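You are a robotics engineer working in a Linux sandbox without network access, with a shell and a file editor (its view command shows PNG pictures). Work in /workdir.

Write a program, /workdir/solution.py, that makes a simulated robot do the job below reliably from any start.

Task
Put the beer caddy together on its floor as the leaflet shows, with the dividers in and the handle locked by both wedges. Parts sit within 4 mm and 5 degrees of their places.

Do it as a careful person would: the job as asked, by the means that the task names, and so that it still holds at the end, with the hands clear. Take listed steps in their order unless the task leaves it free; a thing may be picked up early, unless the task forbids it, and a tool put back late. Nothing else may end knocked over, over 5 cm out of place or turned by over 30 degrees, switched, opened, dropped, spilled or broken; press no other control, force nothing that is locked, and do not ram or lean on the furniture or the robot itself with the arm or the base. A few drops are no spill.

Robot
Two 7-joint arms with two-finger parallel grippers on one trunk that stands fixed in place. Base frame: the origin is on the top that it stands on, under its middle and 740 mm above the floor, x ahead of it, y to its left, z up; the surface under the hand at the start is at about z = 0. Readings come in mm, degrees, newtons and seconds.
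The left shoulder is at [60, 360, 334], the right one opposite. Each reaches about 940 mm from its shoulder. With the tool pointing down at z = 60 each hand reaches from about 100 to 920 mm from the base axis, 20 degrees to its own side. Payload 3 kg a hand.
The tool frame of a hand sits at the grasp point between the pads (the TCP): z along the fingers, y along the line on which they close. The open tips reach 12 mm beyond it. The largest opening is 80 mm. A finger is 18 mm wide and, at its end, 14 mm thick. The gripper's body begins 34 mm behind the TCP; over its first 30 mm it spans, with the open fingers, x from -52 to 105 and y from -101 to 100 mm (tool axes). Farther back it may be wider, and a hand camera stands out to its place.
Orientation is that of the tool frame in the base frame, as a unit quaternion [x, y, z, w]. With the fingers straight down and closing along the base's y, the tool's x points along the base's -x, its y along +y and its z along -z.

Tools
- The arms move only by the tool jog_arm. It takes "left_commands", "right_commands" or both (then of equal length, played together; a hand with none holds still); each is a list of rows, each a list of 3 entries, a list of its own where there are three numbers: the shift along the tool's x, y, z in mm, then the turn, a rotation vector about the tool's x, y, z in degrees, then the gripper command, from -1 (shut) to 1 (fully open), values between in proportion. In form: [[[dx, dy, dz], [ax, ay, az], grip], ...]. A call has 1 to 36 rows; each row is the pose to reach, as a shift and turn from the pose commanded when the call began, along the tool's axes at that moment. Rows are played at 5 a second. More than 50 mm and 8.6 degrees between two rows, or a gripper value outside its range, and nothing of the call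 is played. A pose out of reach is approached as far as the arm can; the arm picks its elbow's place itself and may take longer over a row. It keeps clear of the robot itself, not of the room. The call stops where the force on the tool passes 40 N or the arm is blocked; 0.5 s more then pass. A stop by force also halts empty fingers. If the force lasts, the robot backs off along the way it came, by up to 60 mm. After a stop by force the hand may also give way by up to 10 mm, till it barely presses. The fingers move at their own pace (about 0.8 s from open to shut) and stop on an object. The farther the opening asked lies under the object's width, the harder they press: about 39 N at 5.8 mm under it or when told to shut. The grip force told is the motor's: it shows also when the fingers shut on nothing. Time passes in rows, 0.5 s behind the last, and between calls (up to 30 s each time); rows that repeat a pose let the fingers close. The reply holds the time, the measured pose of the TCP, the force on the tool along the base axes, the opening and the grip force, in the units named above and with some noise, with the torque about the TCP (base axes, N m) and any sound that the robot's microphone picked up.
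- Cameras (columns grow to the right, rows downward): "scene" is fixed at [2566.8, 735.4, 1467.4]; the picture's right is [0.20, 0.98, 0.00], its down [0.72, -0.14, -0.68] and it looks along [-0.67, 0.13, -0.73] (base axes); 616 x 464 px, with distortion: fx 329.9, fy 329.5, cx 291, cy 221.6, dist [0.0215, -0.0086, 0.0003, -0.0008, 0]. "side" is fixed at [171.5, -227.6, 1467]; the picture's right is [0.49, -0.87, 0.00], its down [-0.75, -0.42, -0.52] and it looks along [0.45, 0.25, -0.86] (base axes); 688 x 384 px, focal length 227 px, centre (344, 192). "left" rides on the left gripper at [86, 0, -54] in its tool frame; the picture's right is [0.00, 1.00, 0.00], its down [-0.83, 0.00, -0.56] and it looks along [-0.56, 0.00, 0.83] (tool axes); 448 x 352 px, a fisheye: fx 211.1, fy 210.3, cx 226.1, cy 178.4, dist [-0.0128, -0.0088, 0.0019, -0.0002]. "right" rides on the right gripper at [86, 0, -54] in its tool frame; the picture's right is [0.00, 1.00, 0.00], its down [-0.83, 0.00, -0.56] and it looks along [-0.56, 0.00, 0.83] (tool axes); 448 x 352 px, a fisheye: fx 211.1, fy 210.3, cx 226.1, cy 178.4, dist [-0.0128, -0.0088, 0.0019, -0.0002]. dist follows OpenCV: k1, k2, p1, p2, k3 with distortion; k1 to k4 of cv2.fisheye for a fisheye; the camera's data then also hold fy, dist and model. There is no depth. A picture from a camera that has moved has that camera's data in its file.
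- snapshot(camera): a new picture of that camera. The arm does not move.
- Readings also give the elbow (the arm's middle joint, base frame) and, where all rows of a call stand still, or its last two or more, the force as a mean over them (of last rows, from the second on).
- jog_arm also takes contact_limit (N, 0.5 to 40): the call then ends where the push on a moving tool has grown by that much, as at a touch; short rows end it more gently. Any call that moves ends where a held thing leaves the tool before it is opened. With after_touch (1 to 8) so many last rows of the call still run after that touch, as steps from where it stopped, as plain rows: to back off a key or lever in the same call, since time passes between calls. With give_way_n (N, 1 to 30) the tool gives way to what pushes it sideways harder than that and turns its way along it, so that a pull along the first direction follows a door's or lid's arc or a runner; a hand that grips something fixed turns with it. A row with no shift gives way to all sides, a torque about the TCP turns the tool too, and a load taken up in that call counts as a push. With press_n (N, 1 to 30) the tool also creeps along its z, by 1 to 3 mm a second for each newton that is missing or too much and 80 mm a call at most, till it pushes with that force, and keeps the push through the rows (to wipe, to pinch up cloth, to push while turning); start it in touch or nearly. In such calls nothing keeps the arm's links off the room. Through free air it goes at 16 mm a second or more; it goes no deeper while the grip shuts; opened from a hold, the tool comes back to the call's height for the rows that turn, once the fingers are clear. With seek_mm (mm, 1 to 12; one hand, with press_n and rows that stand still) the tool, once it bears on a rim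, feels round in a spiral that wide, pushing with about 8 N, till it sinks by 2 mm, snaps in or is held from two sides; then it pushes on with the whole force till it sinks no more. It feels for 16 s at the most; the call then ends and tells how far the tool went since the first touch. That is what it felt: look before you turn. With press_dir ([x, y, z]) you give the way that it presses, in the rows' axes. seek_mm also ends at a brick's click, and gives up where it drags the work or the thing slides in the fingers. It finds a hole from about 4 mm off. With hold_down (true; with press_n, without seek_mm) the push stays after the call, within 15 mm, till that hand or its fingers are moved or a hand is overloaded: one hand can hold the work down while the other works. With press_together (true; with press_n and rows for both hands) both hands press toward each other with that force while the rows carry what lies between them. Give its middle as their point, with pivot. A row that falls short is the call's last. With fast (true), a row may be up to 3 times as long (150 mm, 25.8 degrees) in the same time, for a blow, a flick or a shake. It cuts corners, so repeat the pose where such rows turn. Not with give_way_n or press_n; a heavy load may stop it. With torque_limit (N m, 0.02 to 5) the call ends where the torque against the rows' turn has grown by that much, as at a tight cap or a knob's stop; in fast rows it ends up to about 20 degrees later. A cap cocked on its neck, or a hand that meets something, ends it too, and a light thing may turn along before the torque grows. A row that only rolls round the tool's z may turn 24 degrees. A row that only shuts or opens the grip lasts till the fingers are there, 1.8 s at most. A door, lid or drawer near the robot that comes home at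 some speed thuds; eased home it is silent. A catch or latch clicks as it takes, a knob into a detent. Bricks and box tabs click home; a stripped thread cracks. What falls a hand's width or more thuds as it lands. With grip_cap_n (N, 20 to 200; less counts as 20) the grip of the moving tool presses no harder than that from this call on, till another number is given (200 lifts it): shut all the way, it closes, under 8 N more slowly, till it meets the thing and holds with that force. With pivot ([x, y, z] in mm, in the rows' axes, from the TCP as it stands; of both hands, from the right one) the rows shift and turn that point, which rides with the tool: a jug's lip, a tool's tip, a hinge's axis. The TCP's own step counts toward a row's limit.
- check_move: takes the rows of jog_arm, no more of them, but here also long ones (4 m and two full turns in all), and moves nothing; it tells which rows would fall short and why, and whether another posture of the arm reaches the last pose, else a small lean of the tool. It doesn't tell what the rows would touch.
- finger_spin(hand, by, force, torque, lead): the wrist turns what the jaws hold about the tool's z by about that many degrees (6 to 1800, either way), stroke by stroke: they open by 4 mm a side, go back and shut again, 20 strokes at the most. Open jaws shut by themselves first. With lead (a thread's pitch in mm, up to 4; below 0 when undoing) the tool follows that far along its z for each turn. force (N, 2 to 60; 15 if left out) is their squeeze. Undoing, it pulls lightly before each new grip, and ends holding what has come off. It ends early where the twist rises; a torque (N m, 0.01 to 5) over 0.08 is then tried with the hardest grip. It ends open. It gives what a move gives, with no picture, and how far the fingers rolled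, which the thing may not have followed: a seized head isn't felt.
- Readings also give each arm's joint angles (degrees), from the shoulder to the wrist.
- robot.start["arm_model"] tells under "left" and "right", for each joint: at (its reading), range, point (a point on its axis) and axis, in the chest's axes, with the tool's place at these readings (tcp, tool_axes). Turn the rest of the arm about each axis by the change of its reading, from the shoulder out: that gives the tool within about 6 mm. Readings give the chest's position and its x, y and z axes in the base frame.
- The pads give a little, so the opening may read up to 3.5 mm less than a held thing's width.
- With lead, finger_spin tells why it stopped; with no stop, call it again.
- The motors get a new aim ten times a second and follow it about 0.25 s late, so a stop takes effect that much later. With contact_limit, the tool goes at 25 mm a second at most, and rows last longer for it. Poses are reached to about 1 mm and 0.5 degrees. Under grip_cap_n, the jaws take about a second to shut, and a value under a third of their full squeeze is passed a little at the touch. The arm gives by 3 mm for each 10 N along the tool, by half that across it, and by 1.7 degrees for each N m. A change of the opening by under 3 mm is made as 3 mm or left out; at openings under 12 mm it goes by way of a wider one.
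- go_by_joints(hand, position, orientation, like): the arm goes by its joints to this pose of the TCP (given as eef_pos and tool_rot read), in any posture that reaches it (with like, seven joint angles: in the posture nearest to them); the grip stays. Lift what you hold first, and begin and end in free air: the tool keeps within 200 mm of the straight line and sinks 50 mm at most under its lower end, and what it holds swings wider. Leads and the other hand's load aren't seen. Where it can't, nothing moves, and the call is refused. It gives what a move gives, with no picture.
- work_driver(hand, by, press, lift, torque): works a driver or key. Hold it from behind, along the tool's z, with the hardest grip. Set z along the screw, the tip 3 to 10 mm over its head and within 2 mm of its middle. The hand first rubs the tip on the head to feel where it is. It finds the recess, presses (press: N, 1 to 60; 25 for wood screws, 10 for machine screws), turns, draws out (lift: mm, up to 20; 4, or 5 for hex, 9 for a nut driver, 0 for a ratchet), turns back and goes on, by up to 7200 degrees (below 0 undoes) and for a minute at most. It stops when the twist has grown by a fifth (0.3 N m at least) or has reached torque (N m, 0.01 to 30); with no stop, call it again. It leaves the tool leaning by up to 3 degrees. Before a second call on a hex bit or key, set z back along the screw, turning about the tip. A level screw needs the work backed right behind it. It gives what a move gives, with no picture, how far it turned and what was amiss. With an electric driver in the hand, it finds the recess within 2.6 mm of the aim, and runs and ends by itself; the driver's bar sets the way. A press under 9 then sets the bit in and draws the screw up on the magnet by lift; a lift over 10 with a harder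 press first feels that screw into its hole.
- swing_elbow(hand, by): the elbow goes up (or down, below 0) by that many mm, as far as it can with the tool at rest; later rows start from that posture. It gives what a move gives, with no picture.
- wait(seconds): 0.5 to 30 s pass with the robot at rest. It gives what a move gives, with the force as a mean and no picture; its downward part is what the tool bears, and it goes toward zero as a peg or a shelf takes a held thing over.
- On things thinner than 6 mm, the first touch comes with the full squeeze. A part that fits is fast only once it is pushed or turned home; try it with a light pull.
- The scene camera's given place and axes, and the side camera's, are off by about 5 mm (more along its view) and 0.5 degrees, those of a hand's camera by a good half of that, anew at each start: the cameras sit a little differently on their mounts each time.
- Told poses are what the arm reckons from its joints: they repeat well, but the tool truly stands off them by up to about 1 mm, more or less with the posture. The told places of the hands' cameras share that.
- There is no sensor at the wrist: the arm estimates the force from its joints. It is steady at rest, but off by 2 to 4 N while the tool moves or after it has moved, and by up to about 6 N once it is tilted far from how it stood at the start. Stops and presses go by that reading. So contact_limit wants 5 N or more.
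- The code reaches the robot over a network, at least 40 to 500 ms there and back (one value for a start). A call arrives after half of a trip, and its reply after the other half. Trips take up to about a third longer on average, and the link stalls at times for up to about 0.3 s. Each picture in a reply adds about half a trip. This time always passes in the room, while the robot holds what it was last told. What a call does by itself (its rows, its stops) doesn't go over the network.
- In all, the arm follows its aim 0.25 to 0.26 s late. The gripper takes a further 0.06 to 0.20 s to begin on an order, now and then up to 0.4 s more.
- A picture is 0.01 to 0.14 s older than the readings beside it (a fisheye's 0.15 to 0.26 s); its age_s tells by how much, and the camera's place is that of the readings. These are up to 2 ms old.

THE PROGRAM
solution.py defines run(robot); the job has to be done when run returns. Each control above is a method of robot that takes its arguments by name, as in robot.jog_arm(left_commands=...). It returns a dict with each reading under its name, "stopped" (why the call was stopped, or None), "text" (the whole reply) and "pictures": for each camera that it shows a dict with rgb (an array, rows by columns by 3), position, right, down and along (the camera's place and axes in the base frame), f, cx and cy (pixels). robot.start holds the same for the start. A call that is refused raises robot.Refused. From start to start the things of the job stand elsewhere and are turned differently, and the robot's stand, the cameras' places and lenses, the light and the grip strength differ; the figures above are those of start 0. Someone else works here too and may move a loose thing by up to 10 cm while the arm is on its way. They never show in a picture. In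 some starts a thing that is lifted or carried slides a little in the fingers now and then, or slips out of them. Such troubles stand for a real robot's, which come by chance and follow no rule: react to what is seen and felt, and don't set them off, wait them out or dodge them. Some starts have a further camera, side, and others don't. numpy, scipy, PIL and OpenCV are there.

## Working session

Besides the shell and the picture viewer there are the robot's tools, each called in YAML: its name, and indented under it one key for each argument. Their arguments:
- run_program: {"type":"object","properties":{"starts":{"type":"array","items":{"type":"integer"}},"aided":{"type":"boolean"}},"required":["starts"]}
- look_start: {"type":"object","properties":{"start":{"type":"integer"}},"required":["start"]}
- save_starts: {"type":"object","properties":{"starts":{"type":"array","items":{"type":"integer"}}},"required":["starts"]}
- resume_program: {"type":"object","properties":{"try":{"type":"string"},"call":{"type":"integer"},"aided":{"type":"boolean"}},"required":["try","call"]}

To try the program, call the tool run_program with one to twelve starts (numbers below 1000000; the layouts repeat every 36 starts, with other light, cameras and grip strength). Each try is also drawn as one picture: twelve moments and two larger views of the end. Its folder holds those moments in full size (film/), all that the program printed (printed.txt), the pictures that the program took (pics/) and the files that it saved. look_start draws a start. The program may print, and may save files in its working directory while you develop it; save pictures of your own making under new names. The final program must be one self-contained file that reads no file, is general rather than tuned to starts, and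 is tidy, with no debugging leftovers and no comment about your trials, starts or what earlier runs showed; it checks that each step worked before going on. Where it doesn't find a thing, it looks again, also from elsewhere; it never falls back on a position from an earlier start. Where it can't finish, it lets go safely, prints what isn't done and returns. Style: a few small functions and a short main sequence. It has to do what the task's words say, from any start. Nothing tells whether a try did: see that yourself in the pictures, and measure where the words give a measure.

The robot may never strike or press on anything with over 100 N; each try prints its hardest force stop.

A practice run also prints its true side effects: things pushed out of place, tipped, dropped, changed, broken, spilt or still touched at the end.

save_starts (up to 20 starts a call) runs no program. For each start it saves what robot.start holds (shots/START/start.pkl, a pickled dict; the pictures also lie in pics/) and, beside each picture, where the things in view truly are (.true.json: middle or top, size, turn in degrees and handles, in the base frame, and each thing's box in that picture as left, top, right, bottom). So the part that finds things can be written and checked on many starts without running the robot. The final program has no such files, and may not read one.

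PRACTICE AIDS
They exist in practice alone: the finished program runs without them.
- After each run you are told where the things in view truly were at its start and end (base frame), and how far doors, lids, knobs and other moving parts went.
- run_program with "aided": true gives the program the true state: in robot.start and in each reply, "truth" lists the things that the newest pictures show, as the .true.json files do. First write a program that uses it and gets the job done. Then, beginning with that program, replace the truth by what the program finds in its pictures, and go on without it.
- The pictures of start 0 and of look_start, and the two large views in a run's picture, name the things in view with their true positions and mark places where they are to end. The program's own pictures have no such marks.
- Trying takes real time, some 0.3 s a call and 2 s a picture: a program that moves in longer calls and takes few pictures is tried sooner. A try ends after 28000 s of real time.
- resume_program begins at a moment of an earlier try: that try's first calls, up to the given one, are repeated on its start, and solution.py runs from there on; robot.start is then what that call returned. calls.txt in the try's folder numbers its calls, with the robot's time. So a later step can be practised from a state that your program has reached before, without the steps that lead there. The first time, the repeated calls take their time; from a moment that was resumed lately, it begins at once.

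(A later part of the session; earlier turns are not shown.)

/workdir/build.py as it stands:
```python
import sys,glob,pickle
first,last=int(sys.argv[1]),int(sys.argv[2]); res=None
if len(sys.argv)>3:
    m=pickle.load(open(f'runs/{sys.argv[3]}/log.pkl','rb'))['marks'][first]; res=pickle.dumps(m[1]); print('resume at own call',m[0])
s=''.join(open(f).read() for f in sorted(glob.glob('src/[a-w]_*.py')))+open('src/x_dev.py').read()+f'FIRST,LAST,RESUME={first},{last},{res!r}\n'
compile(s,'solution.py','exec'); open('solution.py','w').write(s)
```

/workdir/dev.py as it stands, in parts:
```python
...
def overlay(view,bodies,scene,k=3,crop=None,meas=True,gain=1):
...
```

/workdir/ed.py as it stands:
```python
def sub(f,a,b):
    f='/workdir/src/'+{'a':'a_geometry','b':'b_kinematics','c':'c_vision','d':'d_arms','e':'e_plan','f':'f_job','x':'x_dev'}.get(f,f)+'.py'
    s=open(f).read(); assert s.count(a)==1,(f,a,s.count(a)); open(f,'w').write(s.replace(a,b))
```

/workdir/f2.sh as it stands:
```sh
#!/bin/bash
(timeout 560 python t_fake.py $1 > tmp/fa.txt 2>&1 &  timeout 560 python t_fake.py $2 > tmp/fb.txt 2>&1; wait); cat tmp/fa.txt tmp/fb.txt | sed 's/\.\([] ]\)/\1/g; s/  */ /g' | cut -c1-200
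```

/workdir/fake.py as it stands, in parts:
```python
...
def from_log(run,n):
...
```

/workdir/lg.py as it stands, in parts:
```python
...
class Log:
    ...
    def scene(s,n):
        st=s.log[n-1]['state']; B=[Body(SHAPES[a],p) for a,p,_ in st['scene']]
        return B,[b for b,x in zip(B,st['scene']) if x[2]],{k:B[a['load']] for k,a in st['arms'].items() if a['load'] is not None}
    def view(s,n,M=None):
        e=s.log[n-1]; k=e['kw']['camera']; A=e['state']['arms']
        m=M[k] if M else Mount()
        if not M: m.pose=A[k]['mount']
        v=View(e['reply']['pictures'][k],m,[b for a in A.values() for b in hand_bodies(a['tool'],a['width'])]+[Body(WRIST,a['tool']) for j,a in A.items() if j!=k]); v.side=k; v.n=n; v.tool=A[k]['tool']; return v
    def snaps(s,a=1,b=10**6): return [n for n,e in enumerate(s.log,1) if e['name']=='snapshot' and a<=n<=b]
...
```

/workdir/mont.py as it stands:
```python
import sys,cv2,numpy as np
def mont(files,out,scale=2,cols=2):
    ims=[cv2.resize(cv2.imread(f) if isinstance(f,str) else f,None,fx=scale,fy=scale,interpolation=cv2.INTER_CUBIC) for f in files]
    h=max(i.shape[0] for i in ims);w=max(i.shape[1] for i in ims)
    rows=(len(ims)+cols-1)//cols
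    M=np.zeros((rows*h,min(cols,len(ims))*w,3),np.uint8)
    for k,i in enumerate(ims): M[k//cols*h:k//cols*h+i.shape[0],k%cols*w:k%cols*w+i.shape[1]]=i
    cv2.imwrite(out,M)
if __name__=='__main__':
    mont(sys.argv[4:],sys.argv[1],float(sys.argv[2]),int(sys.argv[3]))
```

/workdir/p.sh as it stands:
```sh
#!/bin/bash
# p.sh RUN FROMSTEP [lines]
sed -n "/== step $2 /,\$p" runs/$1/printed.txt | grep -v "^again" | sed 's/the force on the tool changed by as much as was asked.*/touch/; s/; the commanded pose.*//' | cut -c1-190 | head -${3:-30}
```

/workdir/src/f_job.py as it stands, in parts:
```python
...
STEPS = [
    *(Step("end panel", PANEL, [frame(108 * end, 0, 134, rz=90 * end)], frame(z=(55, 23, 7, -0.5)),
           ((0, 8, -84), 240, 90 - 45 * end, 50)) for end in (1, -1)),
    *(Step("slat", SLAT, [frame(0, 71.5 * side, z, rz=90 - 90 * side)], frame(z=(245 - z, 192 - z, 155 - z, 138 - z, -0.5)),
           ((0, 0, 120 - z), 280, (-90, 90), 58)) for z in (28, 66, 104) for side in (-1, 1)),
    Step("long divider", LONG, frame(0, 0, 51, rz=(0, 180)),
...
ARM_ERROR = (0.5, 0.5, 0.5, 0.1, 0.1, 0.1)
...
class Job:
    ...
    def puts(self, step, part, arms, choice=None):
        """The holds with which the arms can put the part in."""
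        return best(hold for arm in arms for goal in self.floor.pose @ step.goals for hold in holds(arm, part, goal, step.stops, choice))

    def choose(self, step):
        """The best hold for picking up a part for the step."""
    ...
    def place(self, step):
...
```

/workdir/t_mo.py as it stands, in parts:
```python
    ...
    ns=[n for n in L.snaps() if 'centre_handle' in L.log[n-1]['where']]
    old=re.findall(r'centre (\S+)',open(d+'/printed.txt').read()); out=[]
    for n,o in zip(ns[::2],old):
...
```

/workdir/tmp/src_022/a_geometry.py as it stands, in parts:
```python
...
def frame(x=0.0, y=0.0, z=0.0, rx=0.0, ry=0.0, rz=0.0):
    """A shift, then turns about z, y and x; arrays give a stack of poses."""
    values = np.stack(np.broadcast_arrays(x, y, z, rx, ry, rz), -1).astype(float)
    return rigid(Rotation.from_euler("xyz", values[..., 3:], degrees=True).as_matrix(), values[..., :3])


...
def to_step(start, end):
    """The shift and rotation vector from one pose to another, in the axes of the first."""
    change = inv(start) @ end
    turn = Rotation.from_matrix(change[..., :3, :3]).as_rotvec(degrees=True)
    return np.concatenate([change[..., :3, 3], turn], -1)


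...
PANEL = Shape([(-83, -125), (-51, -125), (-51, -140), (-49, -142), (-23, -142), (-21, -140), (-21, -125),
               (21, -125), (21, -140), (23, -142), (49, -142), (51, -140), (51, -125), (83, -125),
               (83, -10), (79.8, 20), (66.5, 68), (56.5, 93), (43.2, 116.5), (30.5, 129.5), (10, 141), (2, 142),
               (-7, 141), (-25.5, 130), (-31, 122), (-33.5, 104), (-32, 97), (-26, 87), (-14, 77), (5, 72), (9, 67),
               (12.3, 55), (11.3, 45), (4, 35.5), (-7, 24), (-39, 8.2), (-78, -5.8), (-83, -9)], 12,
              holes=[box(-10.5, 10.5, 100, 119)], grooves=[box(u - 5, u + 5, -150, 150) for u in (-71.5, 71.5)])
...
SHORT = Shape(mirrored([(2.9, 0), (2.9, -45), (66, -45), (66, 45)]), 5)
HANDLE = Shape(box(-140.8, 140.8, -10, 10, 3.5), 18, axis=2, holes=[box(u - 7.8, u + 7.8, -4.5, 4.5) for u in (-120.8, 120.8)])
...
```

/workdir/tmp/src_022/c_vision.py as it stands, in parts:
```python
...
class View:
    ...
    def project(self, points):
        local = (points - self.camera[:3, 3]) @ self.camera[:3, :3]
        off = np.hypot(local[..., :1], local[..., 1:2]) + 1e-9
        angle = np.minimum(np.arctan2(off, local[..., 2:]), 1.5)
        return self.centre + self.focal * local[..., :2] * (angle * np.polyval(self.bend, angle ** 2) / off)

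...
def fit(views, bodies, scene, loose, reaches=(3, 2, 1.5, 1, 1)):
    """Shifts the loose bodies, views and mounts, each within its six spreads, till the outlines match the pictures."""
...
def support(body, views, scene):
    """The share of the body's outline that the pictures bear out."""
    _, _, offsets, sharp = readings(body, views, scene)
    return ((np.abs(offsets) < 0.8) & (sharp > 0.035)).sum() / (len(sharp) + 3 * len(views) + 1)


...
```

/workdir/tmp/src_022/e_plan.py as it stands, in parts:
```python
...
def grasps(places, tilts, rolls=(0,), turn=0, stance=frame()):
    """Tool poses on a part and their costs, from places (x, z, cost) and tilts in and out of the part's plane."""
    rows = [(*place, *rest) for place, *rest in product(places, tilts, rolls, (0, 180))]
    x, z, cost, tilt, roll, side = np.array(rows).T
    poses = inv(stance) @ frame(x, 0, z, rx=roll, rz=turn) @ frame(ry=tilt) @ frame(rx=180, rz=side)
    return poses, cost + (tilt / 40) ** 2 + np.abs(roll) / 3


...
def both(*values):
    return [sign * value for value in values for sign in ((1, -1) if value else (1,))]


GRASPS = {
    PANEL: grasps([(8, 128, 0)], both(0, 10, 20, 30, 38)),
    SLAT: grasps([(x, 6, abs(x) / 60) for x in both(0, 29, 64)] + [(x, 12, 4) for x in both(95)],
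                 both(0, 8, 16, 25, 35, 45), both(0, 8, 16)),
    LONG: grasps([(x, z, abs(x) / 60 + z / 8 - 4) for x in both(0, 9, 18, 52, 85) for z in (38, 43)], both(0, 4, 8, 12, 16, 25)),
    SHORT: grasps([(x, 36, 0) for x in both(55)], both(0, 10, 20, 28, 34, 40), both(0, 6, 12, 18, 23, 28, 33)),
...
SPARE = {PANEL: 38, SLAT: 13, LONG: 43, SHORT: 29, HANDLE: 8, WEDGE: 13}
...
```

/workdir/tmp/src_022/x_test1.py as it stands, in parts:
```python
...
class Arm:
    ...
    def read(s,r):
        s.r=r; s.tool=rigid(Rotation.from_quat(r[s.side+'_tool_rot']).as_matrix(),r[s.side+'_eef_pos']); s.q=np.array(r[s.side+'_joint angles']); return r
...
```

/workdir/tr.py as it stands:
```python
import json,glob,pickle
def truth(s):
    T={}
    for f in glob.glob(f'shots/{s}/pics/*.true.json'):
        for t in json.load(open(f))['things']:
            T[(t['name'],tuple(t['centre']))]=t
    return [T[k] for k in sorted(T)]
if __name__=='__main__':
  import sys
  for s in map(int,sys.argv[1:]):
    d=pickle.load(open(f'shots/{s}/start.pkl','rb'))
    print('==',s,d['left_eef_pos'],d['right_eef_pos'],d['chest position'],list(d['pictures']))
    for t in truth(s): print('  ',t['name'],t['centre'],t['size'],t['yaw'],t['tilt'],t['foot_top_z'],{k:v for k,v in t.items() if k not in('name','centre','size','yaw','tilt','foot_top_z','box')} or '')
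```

```bash
cd /workdir && cat > t_sg.py <<'E'
from fake import *
import dev
def desc(h):
    g=h.grasp; back=-g[:3,2]
    return f'{h.arm.side[0]} c{h.cost:.1f} u{g[0,3]:.0f},{g[2,3]:.0f} lean{np.degrees(np.arcsin(h.pose[:2,:3]@back)).round()} cam{(h.pose[:2,:3]@g[:3,0]).round()}'
for x,z,sp in eval(sys.argv[1]):
    GRASPS[SHORT]=grasps([(u, z, 0) for u in both(x)], both(0, 10, 20, 28, 34, 40), both(0, 6, 12, 18, 23, 28, 33)); SPARE[SHORT]=sp
    for run,n,k in (('022_start36',529,9),('022_start40',570,10)):
        J,L=from_log(run,n); step=STEPS[k]
        try:
            h=J.choose(step); P=J.puts(step,h.part,J.arms); print(x,z,sp,k,'pick',desc(h),'| put',len(P),desc(P[0]),flush=True)
        except Trouble as e: print(x,z,sp,k,e)
E
(python t_sg.py '[(55,36,29),(55,32,33)]' > tmp/a.txt & python t_sg.py '[(55,30,35),(52,32,33)]' > tmp/b.txt; wait); cat tmp/a.txt tmp/b.txt
```

```text
55 36 29 9 pick r c6.5 u-55,36 lean[ -5. -28.] cam[-0.  1.] | put 10 r c0.9 u-55,36 lean[ -0. -20.] cam[-0. -1.]
55 36 29 10 pick r c18.5 u55,36 lean[-27. -34.] cam[ 0. -1.] | put 12 l c0.9 u-55,36 lean[ 0. 20.] cam[0. 1.]
55 32 33 9 pick r c7.1 u-55,32 lean[-11. -28.] cam[ 0. -1.] | put 10 r c1.0 u-55,32 lean[ -0. -20.] cam[-0. -1.]
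55 32 33 10 pick r c19.3 u55,32 lean[-25. -40.] cam[-0.  1.] | put 12 l c1.0 u-55,32 lean[ 0. 20.] cam[0. 1.]
55 30 35 9 pick r c7.3 u-55,30 lean[-11. -28.] cam[ 0. -1.] | put 6 r c1.1 u-55,30 lean[ -0. -20.] cam[-0. -1.]
55 30 35 10 pick r c19.7 u55,30 lean[-25. -40.] cam[-0.  1.] | put 8 l c1.0 u-55,30 lean[ 0. 20.] cam[0. 1.]
52 32 33 9 pick r c7.3 u-52,32 lean[-11. -28.] cam[ 0. -1.] | put 10 r c1.0 u-52,32 lean[ -0. -20.] cam[-0. -1.]
52 32 33 10 pick r c19.6 u52,32 lean[-25. -40.] cam[-0.  1.] | put 12 l c1.0 u-52,32 lean[ 0. 20.] cam[0. 1.]
```

```bash
cd /workdir && python - <<'E'
from ed import sub
sub('e', "SHORT: grasps([(x, 36, 0) for x in both(55)]", "SHORT: grasps([(x, 32, 0) for x in both(54)]")
sub('e', "SHORT: 29,", "SHORT: 33,")
E
python build.py 0 14; NOSLAT=1 ./f2.sh 5 26 | grep -E "=====|divider|TROUBLE"
```

```text
===== 5
8 long divider pick [ 225 -120] l c5.8 u0 lean[ -0 -12] cam[-0 1] | eye 270 az-90 sl60 | put l c2.5 u-0 lean[12 -0] cam[-1 -0] | 30s robot 128
9 short divider pick [ 875 -130] r c7.1 u54 lean[-11 -28] cam[ 0 -1] | eye 280 az130 sl50 | put r c0.9 u-54 lean[ -0 -28] cam[-0 -1] | 8s robot 167
10 short divider pick [ 921 -130] r c19.8 u54 lean[-25 -40] cam[ 0 -1] | eye 240 az38 sl72 | eye 280 az-50 sl50 | put l c0.7 u-54 lean[-0 20] cam[-0 1] | 8s robot 219
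===== 26
8 long divider pick [ 225 -170] l c7.1 u0 lean[ 0 12] cam[ 0 -1] | eye 270 az-90 sl60 | put l c3.6 u0 lean[12 -0] cam[-1 0] | 35s robot 133
9 short divider pick [ 875 -180] r c6.1 u54 lean[ -6 -20] cam[-0 1] | eye 336 az130 sl50 | put r c0.7 u-54 lean[ 0 -20] cam[0 1] | 9s robot 175
10 short divider pick [ 921 -180] r c18.1 u54 lean[-23 -34] cam[ 0 -1] | eye 240 az38 sl70 | eye 280 az-50 sl50 | put l c0.7 u-54 lean[ 0 20] cam[0 1] | 8s robot 232
```

run_program:
  starts: [41,42,43,44,45,46]

```text
start 41: the program ran to its end; ended at 1347 s after 786 calls; force stops 0; side effects: none; picture: runs/023_start41/film.png
truly, at the start (base frame, mm): end panel middle [850.0, -300.0, 145.0], turned 90.0 degrees; side slat middle [820.0, -110.0, 23.0], turned -90.0 degrees; side slat middle [782.0, -110.0, 23.0], turned -90.0 degrees; side slat middle [744.0, -110.0, 23.0], turned -90.0 degrees; short divider middle [875.0, -130.0, 49.0], turned -90.0 degrees; walnut wedge middle [730.0, -285.0, 36.0], turned 0.0 degrees; end panel middle [270.0, -300.0, 145.0], turned 90.0 degrees; side slat middle [376.0, -110.0, 23.0], turned -90.0 degrees; side slat middle [338.0, -110.0, 23.0], turned -90.0 degrees; side slat middle [261.0, -155.0, 19.0], turned -90.0 degrees; short divider middle [921.0, -130.0, 49.0], turned -90.0 degrees; walnut wedge middle [390.0, -285.0, 36.0], turned -180.0 degrees; long divider middle [225.0, -120.0, 52.0], turned -90.0 degrees; handle bar middle [564.0, -19.0, 9.0], turned 176.0 degrees; caddy leaflet middle [608.0, -425.0, 133.0], turned -179.0 degrees; caddy floor middle [560.0, -165.0, 9.0], turned 180.0 degrees
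truly, at the end (base frame, mm): end panel middle [668.0, -165.0, 143.0], turned -180.0 degrees; side slat middle [560.0, -93.0, 113.0], turned -180.0 degrees; side slat middle [561.0, -236.0, 113.0], turned 0.0 degrees; side slat middle [561.0, -237.0, 75.0], turned 0.0 degrees; short divider middle [595.0, -165.0, 63.0], turned -90.0 degrees; walnut wedge middle [686.0, -164.0, 262.0], turned 0.0 degrees; end panel middle [452.0, -165.0, 143.0], turned 0.0 degrees; side slat middle [560.0, -93.0, 37.0], turned 180.0 degrees; side slat middle [561.0, -236.0, 37.0], turned 180.0 degrees; side slat middle [561.0, -93.0, 75.0], turned -180.0 degrees; short divider middle [526.0, -165.0, 63.0], turned 90.0 degrees; walnut wedge middle [434.0, -164.0, 262.0], turned 180.0 degrees; long divider middle [561.0, -165.0, 60.0], turned 0.0 degrees; handle bar middle [560.0, -164.0, 252.0], turned 180.0 degrees
.77 [-0.3  0.2 -0.2  0.0  0.0 -0.0] 0.0
stop [ 2.0  0.0 22.0] nudge [0.0 0.0 0.0] True [-1.2  0.8 -0.8] lag 0.4 sway [ 1.7 -1.1] off [ 0.2  0.1  0.3 -0.0  0.2 -0.1]
placed [ 1.0  0.1 -0.3 -0.0 -2.5  0.1] 0.76 [ 1.1 -1.1]
  #772 stopped in row 14 (right hand): the force on the tool changed by as much as was asked; the commanded pose now lies on the row's line, as far along as the tool got
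pressed [-0.8  1.3  0.7] -0.0
centre 0.6 [0.6 1.1]
cpu 324 
--------------------------------------------------------------------------------------------------------------------------------------------------------------------------------------------------------------------------------------------------------------------------------------------------------------------------------------------------------------------------------------------------------------------------------------------------------------------------------------------------------------------------------------------------------------------------------------------------------------------------------------------------------------------------------------------------------------------------------------------------------------------------------------------------------------------------------------------------------------------------------------------------------------------------------------------------------------------------------------------------------------------------------------------------------------------------------------------------------------------------------------------------------------------------------------------------------------------------------------------------------------------------------------------------------------------------------------------------------------------------------------------------------------------------------------------------------------------------------------------------------------------------------------------------------------------------------------------------------------------------------------------------------------------------------------------------------------------------------------------------------------------------------------------------------------------------------------------------------------------------------------------------------------------------------------------------------------------------------------------------------------------------------------------------------------------------------------------------------------------------------

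start 42: the program ran to its end; ended at 1404 s after 763 calls; force stops 0; side effects: none; picture: runs/023_start42/film.png
truly, at the start (base frame, mm): end panel middle [850.0, -300.0, 145.0], turned 90.0 degrees; side slat middle [820.0, -110.0, 23.0], turned -90.0 degrees; side slat middle [782.0, -110.0, 23.0], turned -90.0 degrees; side slat middle [744.0, -110.0, 23.0], turned -90.0 degrees; short divider middle [875.0, -130.0, 49.0], turned -90.0 degrees; walnut wedge middle [730.0, -285.0, 36.0], turned 0.0 degrees; end panel middle [270.0, -300.0, 145.0], turned 90.0 degrees; side slat middle [376.0, -110.0, 23.0], turned -90.0 degrees; side slat middle [338.0, -110.0, 23.0], turned -90.0 degrees; side slat middle [300.0, -110.0, 23.0], turned -90.0 degrees; short divider middle [921.0, -130.0, 49.0], turned -90.0 degrees; walnut wedge middle [390.0, -285.0, 36.0], turned -180.0 degrees; long divider middle [225.0, -120.0, 52.0], turned -90.0 degrees; handle bar middle [569.0, -6.0, 9.0], turned -170.0 degrees; caddy leaflet middle [531.0, -448.0, 133.0], turned 180.0 degrees; caddy floor middle [560.0, -165.0, 9.0], turned 180.0 degrees
truly, at the end (base frame, mm): end panel middle [668.0, -165.0, 143.0], turned 180.0 degrees; side slat middle [561.0, -93.0, 75.0], turned 180.0 degrees; side slat middle [561.0, -236.0, 113.0], turned 0.0 degrees; side slat middle [561.0, -236.0, 75.0], turned 0.0 degrees; short divider middle [594.0, -165.0, 63.0], turned -90.0 degrees; walnut wedge middle [688.0, -165.0, 262.0], turned -1.0 degrees; end panel middle [452.0, -165.0, 143.0], turned 0.0 degrees; side slat middle [561.0, -93.0, 37.0], turned 180.0 degrees; side slat middle [561.0, -236.0, 37.0], turned 180.0 degrees; side slat middle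 [561.0, -93.0, 113.0], turned 180.0 degrees; short divider middle [526.0, -165.0, 63.0], turned -90.0 degrees; walnut wedge middle [436.0, -164.0, 263.0], turned 180.0 degrees; long divider middle [560.0, -165.0, 60.0], turned 0.0 degrees; handle bar middle [562.0, -165.0, 252.0], turned 180.0 degrees
nd 0.64 [-0.2 -0.1  0.1  0.0 -0.0 -0.0] 0.01
stop [ 2.0  0.0 22.0] nudge [0.0 0.0 0.0] True [ 0.3 -1.1  0.9] lag 0.3 sway [0.6 0.6] off [ 0.5  0.1  0.2  0.2 -0.2  0.1]
placed [ 0.6  0.2 -1.6 -0.0 -1.6  0.1] 0.41 [0.6 0.6]
  #749 stopped in row 14 (right hand): the force on the tool changed by as much as was asked; the commanded pose now lies on the row's line, as far along as the tool got
pressed [ 0.2 -0.2  2.9] 0.3
centre 2.0 [1.1 0.6]
cpu 344 
-------------------------------------------------------------------------------------------------------------------------------------------------------------------------------------------------------------------------------------------------------------------------------------------------------------------------------------------------------------------------------------------------------------------------------------------------------------------------------------------------------------------------------------------------------------------------------------------------------------------------------------------------------------------------------------------------------------------------------------------------------------------------------------------------------------------------------------------------------------------------------------------------------------------------------------------------------------------------------------------------------------------------------------------------------------------------------------------------------------------------------------------------------------------------------------------------------------------------------------------------------------------------------------------------------------------------------------------------------------------------------------------------------------------------------------------------------------------------------------------------------------------------------------------------------------------------------------------------------------------------------------------------------------------------------------------------------------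-------------------------------------------------------------------------------------------------------------------------------------------------------------------------------------------------------------------------------------------------------------------------------------------------------------------------------------------------------------------------------------------------------------------

start 43: the program ran to its end; ended at 1467 s after 804 calls; force stops 0; side effects: none; picture: runs/023_start43/film.png
truly, at the start (base frame, mm): end panel middle [850.0, -300.0, 145.0], turned 90.0 degrees; side slat middle [820.0, -110.0, 23.0], turned -90.0 degrees; side slat middle [781.0, -73.0, 19.0], turned -91.0 degrees; side slat middle [744.0, -110.0, 23.0], turned -90.0 degrees; short divider middle [875.0, -130.0, 49.0], turned -90.0 degrees; walnut wedge middle [730.0, -285.0, 36.0], turned 0.0 degrees; end panel middle [270.0, -300.0, 145.0], turned 90.0 degrees; side slat middle [376.0, -110.0, 23.0], turned -90.0 degrees; side slat middle [338.0, -110.0, 23.0], turned -90.0 degrees; side slat middle [300.0, -110.0, 23.0], turned -90.0 degrees; short divider middle [921.0, -130.0, 49.0], turned -90.0 degrees; walnut wedge middle [390.0, -285.0, 36.0], turned -180.0 degrees; long divider middle [225.0, -120.0, 52.0], turned -90.0 degrees; handle bar middle [573.0, -19.0, 9.0], turned 173.0 degrees; caddy leaflet middle [533.0, -442.0, 133.0], turned -177.0 degrees; caddy floor middle [560.0, -165.0, 9.0], turned 180.0 degrees
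truly, at the end (base frame, mm): end panel middle [668.0, -166.0, 143.0], turned 180.0 degrees; side slat middle [560.0, -237.0, 113.0], turned 0.0 degrees; side slat middle [560.0, -94.0, 75.0], turned 180.0 degrees; side slat middle [560.0, -237.0, 75.0], turned 180.0 degrees; short divider middle [595.0, -165.0, 63.0], turned -90.0 degrees; walnut wedge middle [687.0, -166.0, 262.0], turned -1.0 degrees; end panel middle [452.0, -165.0, 143.0], turned 0.0 degrees; side slat middle [561.0, -94.0, 37.0], turned 180.0 degrees; side slat middle [560.0, -237.0, 37.0], turned 180.0 degrees; side slat middle [561.0, -94.0, 113.0], turned 180.0 degrees; short divider middle [526.0, -165.0, 63.0], turned -90.0 degrees; walnut wedge middle [435.0, -165.0, 262.0], turned 180.0 degrees; long divider middle [560.0, -165.0, 60.0], turned 0.0 degrees; handle bar middle [561.0, -166.0, 252.0], turned 180.0 degrees
66 [ 0.6 -0.1  0.2  0.1  0.0  0.0] 0.01
stop [ 2.0  0.0 22.0] nudge [0.0 0.0 0.0] True [-0.7 -0.2 -0.6] lag 0.1 sway [ 1.7 -0.6] off [-0.0  0.2  0.0  0.1  0.2 -0.0]
placed [ 0.3 -0.3 -0.8  0.2 -1.6  0.0] 0.46 [0.6 0.0]
  #790 stopped in row 14 (right hand): the force on the tool changed by as much as was asked; the commanded pose now lies on the row's line, as far along as the tool got
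pressed [-2.0 -0.7  3.4] -0.4
centre 1.7 [-1.7  1.1]
cpu 348 
--------------------------------------------------------------------------------------------------------------------------------------------------------------------------------------------------------------------------------------------------------------------------------------------------------------------------------------------------------------------------------------------------------------------------------------------------------------------------------------------------------------------------------------------------------------------------------------------------------------------------------------------------------------------------------------------------------------------------------------------------------------------------------------------------------------------------------------------------------------------------------------------------------------------------------------------------------------------------------------------------------------------------------------------------------------------------------------------------------------------------------------------------------------------------------------------------------------------------------------------------------------------------------------------------------------------------------------------------------------------------------------------------------------------------------------------------------------------------------------------------------------------------------------------------------------------------------------------------------------------------------------------------------------------------------------------------------------------------------------------------------------------------------------------------------------------------------------------------------------------------------------------------------------------------------------------------------------------------------------------------------------------------------------------------------------------------------------------------------------------------------

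start 44: the program ran to its end; ended at 1535 s after 764 calls; force stops 0; side effects: none; picture: runs/023_start44/film.png
truly, at the start (base frame, mm): end panel middle [850.0, -300.0, 145.0], turned 90.0 degrees; side slat middle [820.0, -110.0, 23.0], turned -90.0 degrees; side slat middle [782.0, -110.0, 23.0], turned -90.0 degrees; side slat middle [744.0, -110.0, 23.0], turned -90.0 degrees; short divider middle [875.0, -130.0, 49.0], turned -90.0 degrees; walnut wedge middle [730.0, -285.0, 36.0], turned 0.0 degrees; end panel middle [270.0, -300.0, 145.0], turned 90.0 degrees; side slat middle [376.0, -110.0, 23.0], turned -90.0 degrees; side slat middle [338.0, -110.0, 23.0], turned -90.0 degrees; side slat middle [300.0, -110.0, 23.0], turned -90.0 degrees; short divider middle [921.0, -130.0, 49.0], turned -90.0 degrees; walnut wedge middle [390.0, -285.0, 36.0], turned -180.0 degrees; long divider middle [225.0, -120.0, 52.0], turned -90.0 degrees; handle bar middle [566.0, -51.0, 9.0], turned 179.0 degrees; caddy leaflet middle [584.0, -443.0, 133.0], turned 180.0 degrees; caddy floor middle [560.0, -165.0, 9.0], turned 180.0 degrees
truly, at the end (base frame, mm): end panel middle [668.0, -165.0, 143.0], turned 180.0 degrees; side slat middle [561.0, -93.0, 75.0], turned 180.0 degrees; side slat middle [560.0, -236.0, 113.0], turned 0.0 degrees; side slat middle [560.0, -237.0, 75.0], turned 0.0 degrees; short divider middle [594.0, -165.0, 63.0], turned -90.0 degrees; walnut wedge middle [686.0, -165.0, 262.0], turned 0.0 degrees; end panel middle [452.0, -165.0, 143.0], turned 0.0 degrees; side slat middle [560.0, -93.0, 37.0], turned 180.0 degrees; side slat middle [560.0, -237.0, 37.0], turned 180.0 degrees; side slat middle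 [561.0, -93.0, 113.0], turned 0.0 degrees; short divider middle [526.0, -165.0, 63.0], turned -90.0 degrees; walnut wedge middle [435.0, -164.0, 262.0], turned 180.0 degrees; long divider middle [560.0, -165.0, 60.0], turned 0.0 degrees; handle bar middle [560.0, -164.0, 252.0], turned 180.0 degrees
65 [-0.2 -0.4 -0.1  1.4  0.0  0.0] 0.38
stop [ 2.0  0.0 22.0] nudge [0.0 0.0 0.0] True [-0.2 -1.1  1.9] lag 0.7 sway [ 0.6 -0.6] off [-0.1 -0.0  0.6  1.4 -0.2 -0.1]
placed [ 0.4  0.1  0.5  0.3 -2.3  0.2] 0.62 [0.6 0.0]
  #750 stopped in row 14 (right hand): the force on the tool changed by as much as was asked; the commanded pose now lies on the row's line, as far along as the tool got
pressed [ 0.4 -0.7  2.0] -0.7
centre 1.6 [-0.6  1.7]
cpu 325 
---------------------------------------------------------------------------------------------------------------------------------------------------------------------------------------------------------------------------------------------------------------------------------------------------------------------------------------------------------------------------------------------------------------------------------------------------------------------------------------------------------------------------------------------------------------------------------------------------------------------------------------------------------------------------------------------------------------------------------------------------------------------------------------------------------------------------------------------------------------------------------------------------------------------------------------------------------------------------------------------------------------------------------------------------------------------------------------------------------------------------------------------------------------------------------------------------------------------------------------------------------------------------------------------------------------------------------------------------------------------------------------------------------------------------------------------------------------------------------------------------------------------------------------------------------------------------------------------------------------------------------------------------------------------------------------------------------------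-----------------------------------------------------------------------------------------------------------------------------------------------------------------------------------------------------------------------------------------------------------------------------------------------------------------------------------------------------------------------------------------------------------------

start 45: the program ran to its end; ended at 1505 s after 806 calls; force stops 0; side effects: none; picture: runs/023_start45/film.png
truly, at the start (base frame, mm): end panel middle [850.0, -300.0, 145.0], turned 90.0 degrees; side slat middle [820.0, -110.0, 23.0], turned -90.0 degrees; side slat middle [782.0, -110.0, 23.0], turned -90.0 degrees; side slat middle [744.0, -110.0, 23.0], turned -90.0 degrees; short divider middle [875.0, -130.0, 49.0], turned -90.0 degrees; walnut wedge middle [730.0, -285.0, 36.0], turned 0.0 degrees; end panel middle [270.0, -300.0, 145.0], turned 90.0 degrees; side slat middle [376.0, -110.0, 23.0], turned -90.0 degrees; side slat middle [338.0, -110.0, 23.0], turned -90.0 degrees; side slat middle [300.0, -110.0, 23.0], turned -90.0 degrees; short divider middle [921.0, -130.0, 49.0], turned -90.0 degrees; walnut wedge middle [390.0, -285.0, 36.0], turned -180.0 degrees; long divider middle [225.0, -120.0, 52.0], turned -90.0 degrees; handle bar middle [573.0, -8.0, 9.0], turned 170.0 degrees; caddy leaflet middle [613.0, -436.0, 133.0], turned -176.0 degrees; caddy floor middle [560.0, -165.0, 9.0], turned 180.0 degrees
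truly, at the end (base frame, mm): end panel middle [669.0, -165.0, 143.0], turned 180.0 degrees; side slat middle [561.0, -93.0, 75.0], turned 0.0 degrees; side slat middle [561.0, -236.0, 113.0], turned 180.0 degrees; side slat middle [561.0, -236.0, 75.0], turned 180.0 degrees; short divider middle [594.0, -165.0, 63.0], turned -90.0 degrees; walnut wedge middle [687.0, -165.0, 262.0], turned 0.0 degrees; end panel middle [452.0, -165.0, 143.0], turned 0.0 degrees; side slat middle [561.0, -93.0, 37.0], turned 180.0 degrees; side slat middle [561.0, -236.0, 37.0], turned 180.0 degrees; side slat middle [561.0, -93.0, 113.0], turned 180.0 degrees; short divider middle [526.0, -165.0, 63.0], turned -90.0 degrees; walnut wedge middle [435.0, -164.0, 262.0], turned 179.0 degrees; long divider middle [560.0, -165.0, 60.0], turned 0.0 degrees; handle bar middle [561.0, -165.0, 252.0], turned 180.0 degrees
and 0.67 [-0.6 -0.0 -0.0  0.0 -0.0 -0.0] 0.0
stop [ 2.0  0.0 22.0] nudge [0.0 0.0 0.0] True [-0.6  1.0 -1.5] lag 0.2 sway [0.0 0.0] off [-0.1 -0.2  0.2 -0.1  0.1  0.1]
placed [ 1.1  0.1  0.0 -0.2 -3.0  0.0] 0.74 [0.0 0.0]
  #792 stopped in row 14 (right hand): the force on the tool changed by as much as was asked; the commanded pose now lies on the row's line, as far along as the tool got
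pressed [-1.4  2.0 -0.1] 0.5
centre 1.2 [0.0 1.1]
cpu 357 
--------------------------------------------------------------------------------------------------------------------------------------------------------------------------------------------------------------------------------------------------------------------------------------------------------------------------------------------------------------------------------------------------------------------------------------------------------------------------------------------------------------------------------------------------------------------------------------------------------------------------------------------------------------------------------------------------------------------------------------------------------------------------------------------------------------------------------------------------------------------------------------------------------------------------------------------------------------------------------------------------------------------------------------------------------------------------------------------------------------------------------------------------------------------------------------------------------------------------------------------------------------------------------------------------------------------------------------------------------------------------------------------------------------------------------------------------------------------------------------------------------------------------------------------------------------------------------------------------------------------------------------------------------------------------------------------------------------------------------------------------------------------------------------------------------------------------------------------------------------------------------------------------------------------------------------------------------------------------------------------------------------------------------------------------------------------------------------------------------------------------------

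start 46: the program ran to its end; ended at 2276 s after 1234 calls; force stops 0; side effects: none; picture: runs/023_start46/film.png
truly, at the start (base frame, mm): end panel middle [850.0, -300.0, 145.0], turned 90.0 degrees; side slat middle [820.0, -110.0, 23.0], turned -90.0 degrees; side slat middle [782.0, -110.0, 23.0], turned -90.0 degrees; side slat middle [744.0, -110.0, 23.0], turned -90.0 degrees; short divider middle [875.0, -130.0, 49.0], turned -90.0 degrees; walnut wedge middle [730.0, -285.0, 36.0], turned 0.0 degrees; end panel middle [270.0, -300.0, 145.0], turned 90.0 degrees; side slat middle [376.0, -110.0, 23.0], turned -90.0 degrees; side slat middle [338.0, -110.0, 23.0], turned -90.0 degrees; side slat middle [267.0, -149.0, 19.0], turned -96.0 degrees; short divider middle [921.0, -130.0, 49.0], turned -90.0 degrees; walnut wedge middle [390.0, -285.0, 36.0], turned -180.0 degrees; long divider middle [225.0, -120.0, 52.0], turned -90.0 degrees; handle bar middle [574.0, 22.0, 9.0], turned 179.0 degrees; caddy leaflet middle [542.0, -427.0, 133.0], turned 179.0 degrees; caddy floor middle [560.0, -165.0, 9.0], turned 180.0 degrees
truly, at the end (base frame, mm): end panel middle [666.0, -165.0, 143.0], turned -180.0 degrees; side slat middle [559.0, -93.0, 113.0], turned 180.0 degrees; side slat middle [559.0, -236.0, 113.0], turned 0.0 degrees; side slat middle [559.0, -237.0, 75.0], turned 0.0 degrees; short divider middle [596.0, -165.0, 63.0], turned -90.0 degrees; end panel middle [451.0, -165.0, 143.0], turned 0.0 degrees; side slat middle [560.0, -93.0, 37.0], turned 180.0 degrees; side slat middle [560.0, -236.0, 37.0], turned 180.0 degrees; side slat middle [559.0, -93.0, 75.0], turned -180.0 degrees; short divider middle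 [526.0, -165.0, 63.0], turned -90.0 degrees; walnut wedge middle [390.0, -285.0, 36.0], turned -180.0 degrees; long divider middle [561.0, -165.0, 60.0], turned 0.0 degrees; handle bar middle [602.0, -165.0, 245.0], turned 180.0 degrees
 line, as far along as the tool got
slid [ 3.9 -0.3 -0.2] 10.3
centre 31.0 [-6.6 -4.4]
width 19.0 force [-0.7  1.7  0.9]
  #1223 stopped in row 13 (left hand): the force on the tool changed by as much as was asked; the commanded pose now lies on the row's line, as far along as the tool got
slid [4.9 2.0 2.1] 14.7
TROUBLE the handle does not stay in the middle
Stopped because the handle does not stay in the middle. Not done: wedge, wedge.
cpu 443 
-------------------------------------------------------------------------------------------------------------------------------------------------------------------------------------------------------------------------------------------------------------------------------------------------------------------------------------------------------------------------------------------------------------------------------------------------------------------------------------------------------------------------------------------------------------------------------------------------------------------------------------------------------------------------------------------------------------------------------------------------------------------------------------------------------------------------------------------------------------------------------------------------------------------------------------------------------------------------------------------------------------------------------------------------------------------------------------------------------------------------------------------------------------------------------------------------------------------------------------------------------------------------------------------------------------------------------------------------------------------------------------------------------------------------------------------------------------------------------------------------------------------------------------------------------------------------------------------------------------------------------------------------------------------------------------------------------------------------------------------------------------------------------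-------------------------------------------------------------------------------------------------------------------------------------------------------------------------------------------------------------------------------------------------------------------------------------------------------------------------------------------------
```

```bash
cd /workdir && rm -rf tmp/src_023 && cp -r src tmp/src_023 && python dg.py '023*' | sed -E 's/pressed \[[^]]*\]/P/g; s/slid \[[^]]*\] 0.0/slid/g' | cut -c1-1100; ./p.sh 023_start46 12 44 | cut -c1-170
```

```text
023_start41 [3@188] RR [4@249] RR [5@309] hand0.82[-1,0,-4,0,2,0] RR [10@568] hand0.8[-3,1,7,0,8,0] [11@615] lag0.6sw[9, 9] lag0.4sw[10, 9] lag-0.2sw[10, 9] [12@662] centre 0.5 [ 1.1 -0.6] #689t lag8.2 #695t lag7.9 #714t P 0.5 [13@716] centre 2.6 [0.0 2.2] slid centre 1.3 [1.1 0.0] #772t P -0.0 centre 0.6 [0.6 1.1]
023_start42 [2@144] #179t [3@188] RRR [4@251] RRR [9@525] hand0.4[0,0,0,0,0,0] [11@622] lag0.7sw[10, 10] lag-0.1sw[10, 11] lag0.0sw[11, 8] lag0.7sw[12, 10] [12@668] centre 0.4 [ 1.7 -1.1] #708t P -0.2 [13@710] centre 1.7 [1.1 0.0] placed0.41[1,0,-2,0,-2,0] #749t P 0.3 centre 2.0 [1.1 0.6]
023_start43 [3@188] RRR [5@306] R #356t [6@365] RR [8@484] placed0.78[1,10,-1,-10,0,0] [12@708] centre 1.0 [-1.7 0.6] #748t P -0.6 [13@750] centre 1.3 [-1.7 1.1] #790t P -0.4 centre 1.7 [-1.7 1.1]
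023_start44 [3@189] RRRR [4@254] RR #305t [5@314] lag0.7sw[1, -9] lag0.8sw[1, -9] lag1.1sw[1, -9] #361t [10@565] hand0.71[-1,-1,-4,0,1,0] [12@666] centre 1.0 [-0.6 1.1] R #708t P 0.2 [13@710] centre 1.3 [-0.6 1.7] #750t P -0.7 centre 1.6 [-0.6 1.7]
023_start45 [-1@50] !!the part is no longer where it was seen [3@217] RRRR [4@281] RR [5@341] R [11@649] lag0.3sw[9, 9] lag0.1sw[9, 9] lag0.3sw[10, 9] lag0.0sw[9, 9] [12@695] centre 0.0 [ 1.7 -3.3] slid centre 0.5 [-0.6 1.1] placed0.4[1,0,0,0,0,0] #750t P -0.1 [13@752] centre 0.8 [0.0 1.1] placed0.74[1,0,0,0,-3,0] #792t P 0.5 centre 1.2 [0.0 1.1]
023_start46 [2@144] hand0.61[-1,0,0,0,5,0] lag9.9 [3@194] RR [4@255] RRR [5@317] #368t lag1.5sw[10, -1] [6@377] lag0.7sw[11, 0] lag0.1sw[10, 0] [8@491] hand0.38[0,0,0,0,0,0] hand0.59[-5,0,1,0,0,0] [10@575] hand0.77[-1,1,-8,0,1,0] [11@635] lag0.7sw[8, 5] lag-0.1sw[9, 7] [12@682] centre 1.8 [6.1 2.8] slid centre 3.4 [-1.7 -0.6] slid centre -0.6 [-3.9 -6.6] slid centre -0.2 [-3.9 -7.2] slid !!the handle does not stay in the middle slid centre 0.3 [-3.9 2.2] slid centre -25.0 [-2.2 -1.7] slid centre 23.7 [-2.8 -6.1] slid !!the handle does not stay in the middle slid centre 24.2 [-2.8 3.3] slid centre -22.9 [1.7 2.2] slid centre 29.0 [-3.9 3.3] slid !!the handle does not stay in the middle slid centre 26.0 [-5.0 -7.7] #1072t slid [ 4.5 -0.6 1.3] 14.8 centre 25.7 [-8.8 0.0] slid centre 29.0 [-11.0 -5.0] #1105t slid [5.6 0.4 1.3] 15.6 !!the handle does not stay in the middle #1176t slid [5.0 0.0 1.4] 15.3 centre -35.8 [-7.7 -0.6] #1192t slid [-2.9 0.7 3.7] 19.9 centre 35.0 [-11.0 -6.6] #1208t slid [ 3.9 -0.3 -0.2] 10.3 centre 31.0 [-6.6 -4.4] #1223t slid [4.9 2.0 2.1] 14.7 !!the handle does
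== step 12 wedge call 682 clock 1211.4 cpu 317
centre 1.8 [6.1 2.8]
width 19.5 force [1.0 2.6 0.8]
slid [ 0.4  1.9 -0.1] 0.0
centre 3.4 [-1.7 -0.6]
width 19.5 force [-0.3  2.5  1.7]
slid [1.8 1.6 1.2] 0.0
centre -0.6 [-3.9 -6.6]
width 19.5 force [-1.1  2.9  1.4]
slid [0.6 2.7 0.4] 0.0
centre -0.2 [-3.9 -7.2]
width 19.5 force [-1.6  1.6  1.8]
slid [1.1 2.9 0.1] 0.0
TROUBLE the handle does not stay in the middle
[0.2, 0.19, 0.18] [0.24, 0.23, 0.19] centre 0.4 [-3.9 -5.5]
width 19.5 force [ 0.0 -0.3  0.9]
slid [0.7 1.2 0.9] 0.0
centre 0.3 [-3.9  2.2]
width 19.5 force [-0.1 -0.5  0.6]
slid [-0.7 -2.0  0.8] 0.0
centre -25.0 [-2.2 -1.7]
width 19.5 force [ 0.0 -0.3 -0.9]
slid [-0.6  0.0  0.9] 0.0
centre 23.7 [-2.8 -6.1]
width 19.5 force [ 0.7 -0.2 -0.3]
slid [0.4 0.3 0.3] 0.0
TROUBLE the handle does not stay in the middle
[0.27, 0.26, 0.26] [0.22, 0.22, 0.19] centre -23.6 [-3.3  2.2]
width 19.5 force [ 0.5 -0.8 -0.2]
slid [ 0.8  1.0 -0.7] 0.0
centre 24.2 [-2.8  3.3]
width 19.5 force [-0.5  1.9  1.1]
slid [1.4 2.6 1.2] 0.0
centre -22.9 [1.7 2.2]
width 19.5 force [-0.4 -0.6  0.1]
slid [ 0.1 -0.7  0.4] 0.0
centre 29.0 [-3.9  3.3]
width 19.5 force [0.7 2.3 1.2]
slid [0.5 2.4 0.2] 0.0
TROUBLE the handle does not stay in the middle
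[0.27, 0.23, 0.22] [0.25, 0.24, 0.23] centre -20.7 [2.2 2.8]
width 19.5 force [ 0.3 -0.1 -0.8]
slid [1.2 0.3 0.0] 0.0
centre 26.0 [-5.0 -7.7]
```

```bash
cd /workdir && cat > t_ch.py <<'E'
from lg import *
L=Log(sys.argv[1]); ims=[]
ns=[n for n in L.snaps() if 'centre_handle' in L.log[n-1]['where']]
k=int(sys.argv[2]); n=ns[2*k]
V=[L.view(n),L.view(n+1)]; B,built,_=L.scene(n+2)
fit(V,built,B,{v:ARM_ERROR for v in V},(3,2,1.5,1))
for v in V:
    print(to_step(v.told,v.pose).round(2))
    ims.append(overlay(v,built,B,3,(90,0,380,260)))
print(built[0].pose[:3,3],[ (b.place.round(1)) for b in built if b.shape in (PANEL,HANDLE)])
mont(ims,'tmp/m.png',1,2)
E
python t_ch.py 023_start46 3
```

```text
[ 0.48 -0.11  0.28  0.16 -0.15 -0.11]
[-0.14  1.1   1.08 -0.18 -0.19 -0.09]
[ 560.12 -165.08    9.03] [array([ 448.3, -164.8,  143. ]), array([ 666. , -165.3,  143. ]), array([ 559.9, -165.4,  252.1])]
```

View /workdir/tmp/m.png

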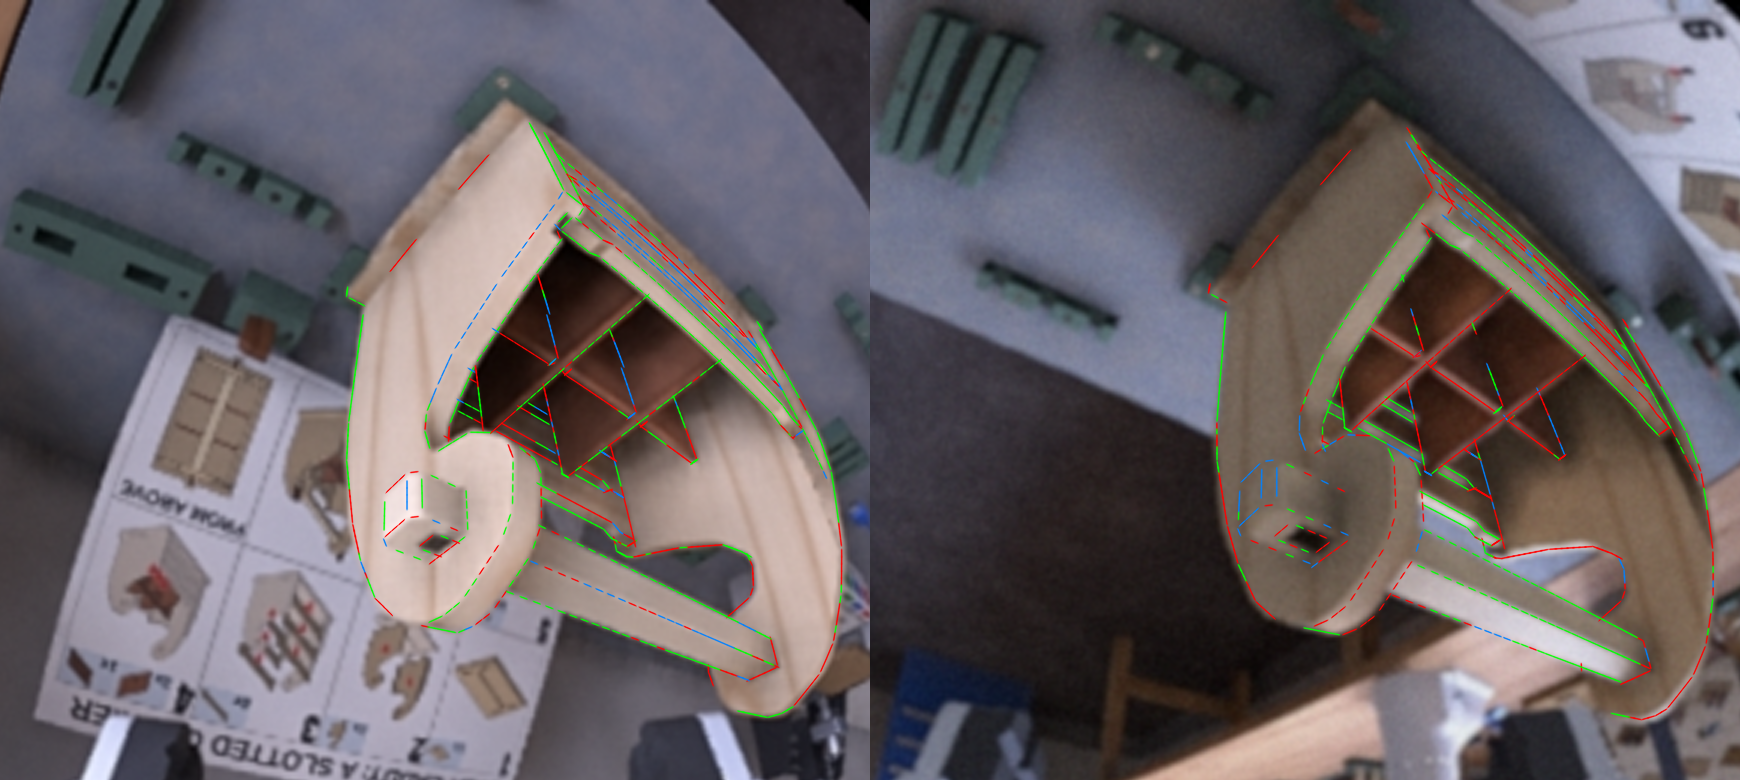

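```bash
cd /workdir && cat > t_wt.py <<'E'
from lg import *
for d in sorted(sum((glob.glob('runs/'+g) for g in sys.argv[1:]),[])):
    run=d.split('/')[-1]; L=Log(run)
    if 'Stopped' in open(d+'/printed.txt').read(): continue
    n=[n for n in L.snaps() if 'centre_handle' in L.log[n-1]['where']][-2]
    V=[L.view(n),L.view(n+1)]; B,built,_=L.scene(n+2); H=L.log[n+1]['state']['homes']; out=[]
    fit(V,built,B,{v:ARM_ERROR for v in V},(3,2,1.5,1))
    for w in built[-2:]:
        w.pose=H[B.index(w)]@frame(0.8,ry=-2)
        fit(V,[w],B,{w:(1,.3,.5,.5,4,.5)},(3,2,1.5,1,1)); s=to_step(H[B.index(w)],w.pose); out.append(f'x{s[0]:.1f} z{s[2]:.1f} tilt {s[4]:.1f} ({support(w,V,B):.2f})')
    print(run,*out,sep='   ')
E
python t_wt.py '02*'
```

```text
020_start24   x0.5 z1.1 tilt -3.1 (0.70)   x1.7 z1.0 tilt -4.3 (0.71)
020_start25   x-0.1 z1.0 tilt -1.9 (0.68)   x0.8 z0.9 tilt -4.0 (0.72)
020_start27   x0.1 z1.0 tilt -2.5 (0.81)   x1.3 z0.5 tilt -6.1 (0.55)
020_start29   x1.3 z0.9 tilt -4.7 (0.72)   x0.8 z1.1 tilt -2.1 (0.81)
020_start30   x0.5 z1.0 tilt -3.4 (0.66)   x0.7 z-0.1 tilt 0.1 (0.73)
021_start31   x0.7 z0.2 tilt -3.1 (0.67)   x2.2 z-0.2 tilt -4.0 (0.71)
021_start32   x1.7 z0.1 tilt -4.6 (0.67)   x0.4 z0.1 tilt -1.9 (0.78)
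021_start33   x1.9 z0.5 tilt -0.4 (0.77)   x0.2 z0.5 tilt -2.6 (0.71)
021_start34   x0.5 z0.2 tilt -2.9 (0.83)   x0.8 z0.2 tilt -4.4 (0.71)
022_start35   x1.3 z0.2 tilt -4.0 (0.82)   x1.0 z0.2 tilt -3.7 (0.67)
022_start36   x-0.0 z0.1 tilt -3.9 (0.66)   x0.7 z0.1 tilt -2.9 (0.64)
022_start37   x0.5 z0.2 tilt -2.4 (0.66)   x1.6 z0.0 tilt -4.7 (0.70)
022_start38   x1.0 z0.2 tilt -2.5 (0.76)   x1.2 z-0.1 tilt -5.6 (0.68)
022_start39   x1.3 z-0.3 tilt 0.1 (0.74)   x0.7 z-0.1 tilt -0.6 (0.64)
022_start40   x-0.2 z0.1 tilt -3.3 (0.76)   x1.0 z-0.1 tilt -5.9 (0.70)
023_start41   x1.7 z-0.1 tilt -3.6 (0.75)   x0.5 z0.1 tilt -3.4 (0.61)
023_start42   x3.0 z-0.7 tilt -7.7 (0.78)   x-0.3 z0.3 tilt -0.8 (0.65)
023_start43   x0.6 z-0.3 tilt -6.4 (0.70)   x0.0 z0.1 tilt -1.4 (0.66)
023_start44   x1.4 z-0.1 tilt -5.5 (0.72)   x-0.9 z-0.0 tilt -3.1 (0.70)
023_start45   x1.3 z-0.5 tilt 0.0 (0.68)   x0.8 z0.1 tilt 8.8 (0.24)
```

```bash
cd /workdir && cat > t_wv.py <<'E'
from lg import *
ims=[]
for run in sys.argv[1:]:
    L=Log(run); n=L.snaps()[-2]
    V=[L.view(n),L.view(n+1)]; B,built,_=L.scene(n+2); H=L.log[n+1]['state']['homes']
    fit(V,built,B,{v:ARM_ERROR for v in V},(3,2,1.5,1))
    for v,w in zip(V,built[-2:]):
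        w.pose=H[B.index(w)]; S=44; c=v.project(w.place).astype(int).clip(S,(448-S,352-S)); crop=(c[0]-S,c[1]-S,c[0]+S,c[1]+S)
        ims+=[overlay(v,[],B,4,crop,gain=1.3),overlay(v,[w],B,4,crop,gain=1.3)]
mont(ims,'tmp/m.png',1,4)
E
python t_wv.py 023_start42 022_start39
```

```text
(no output)
```

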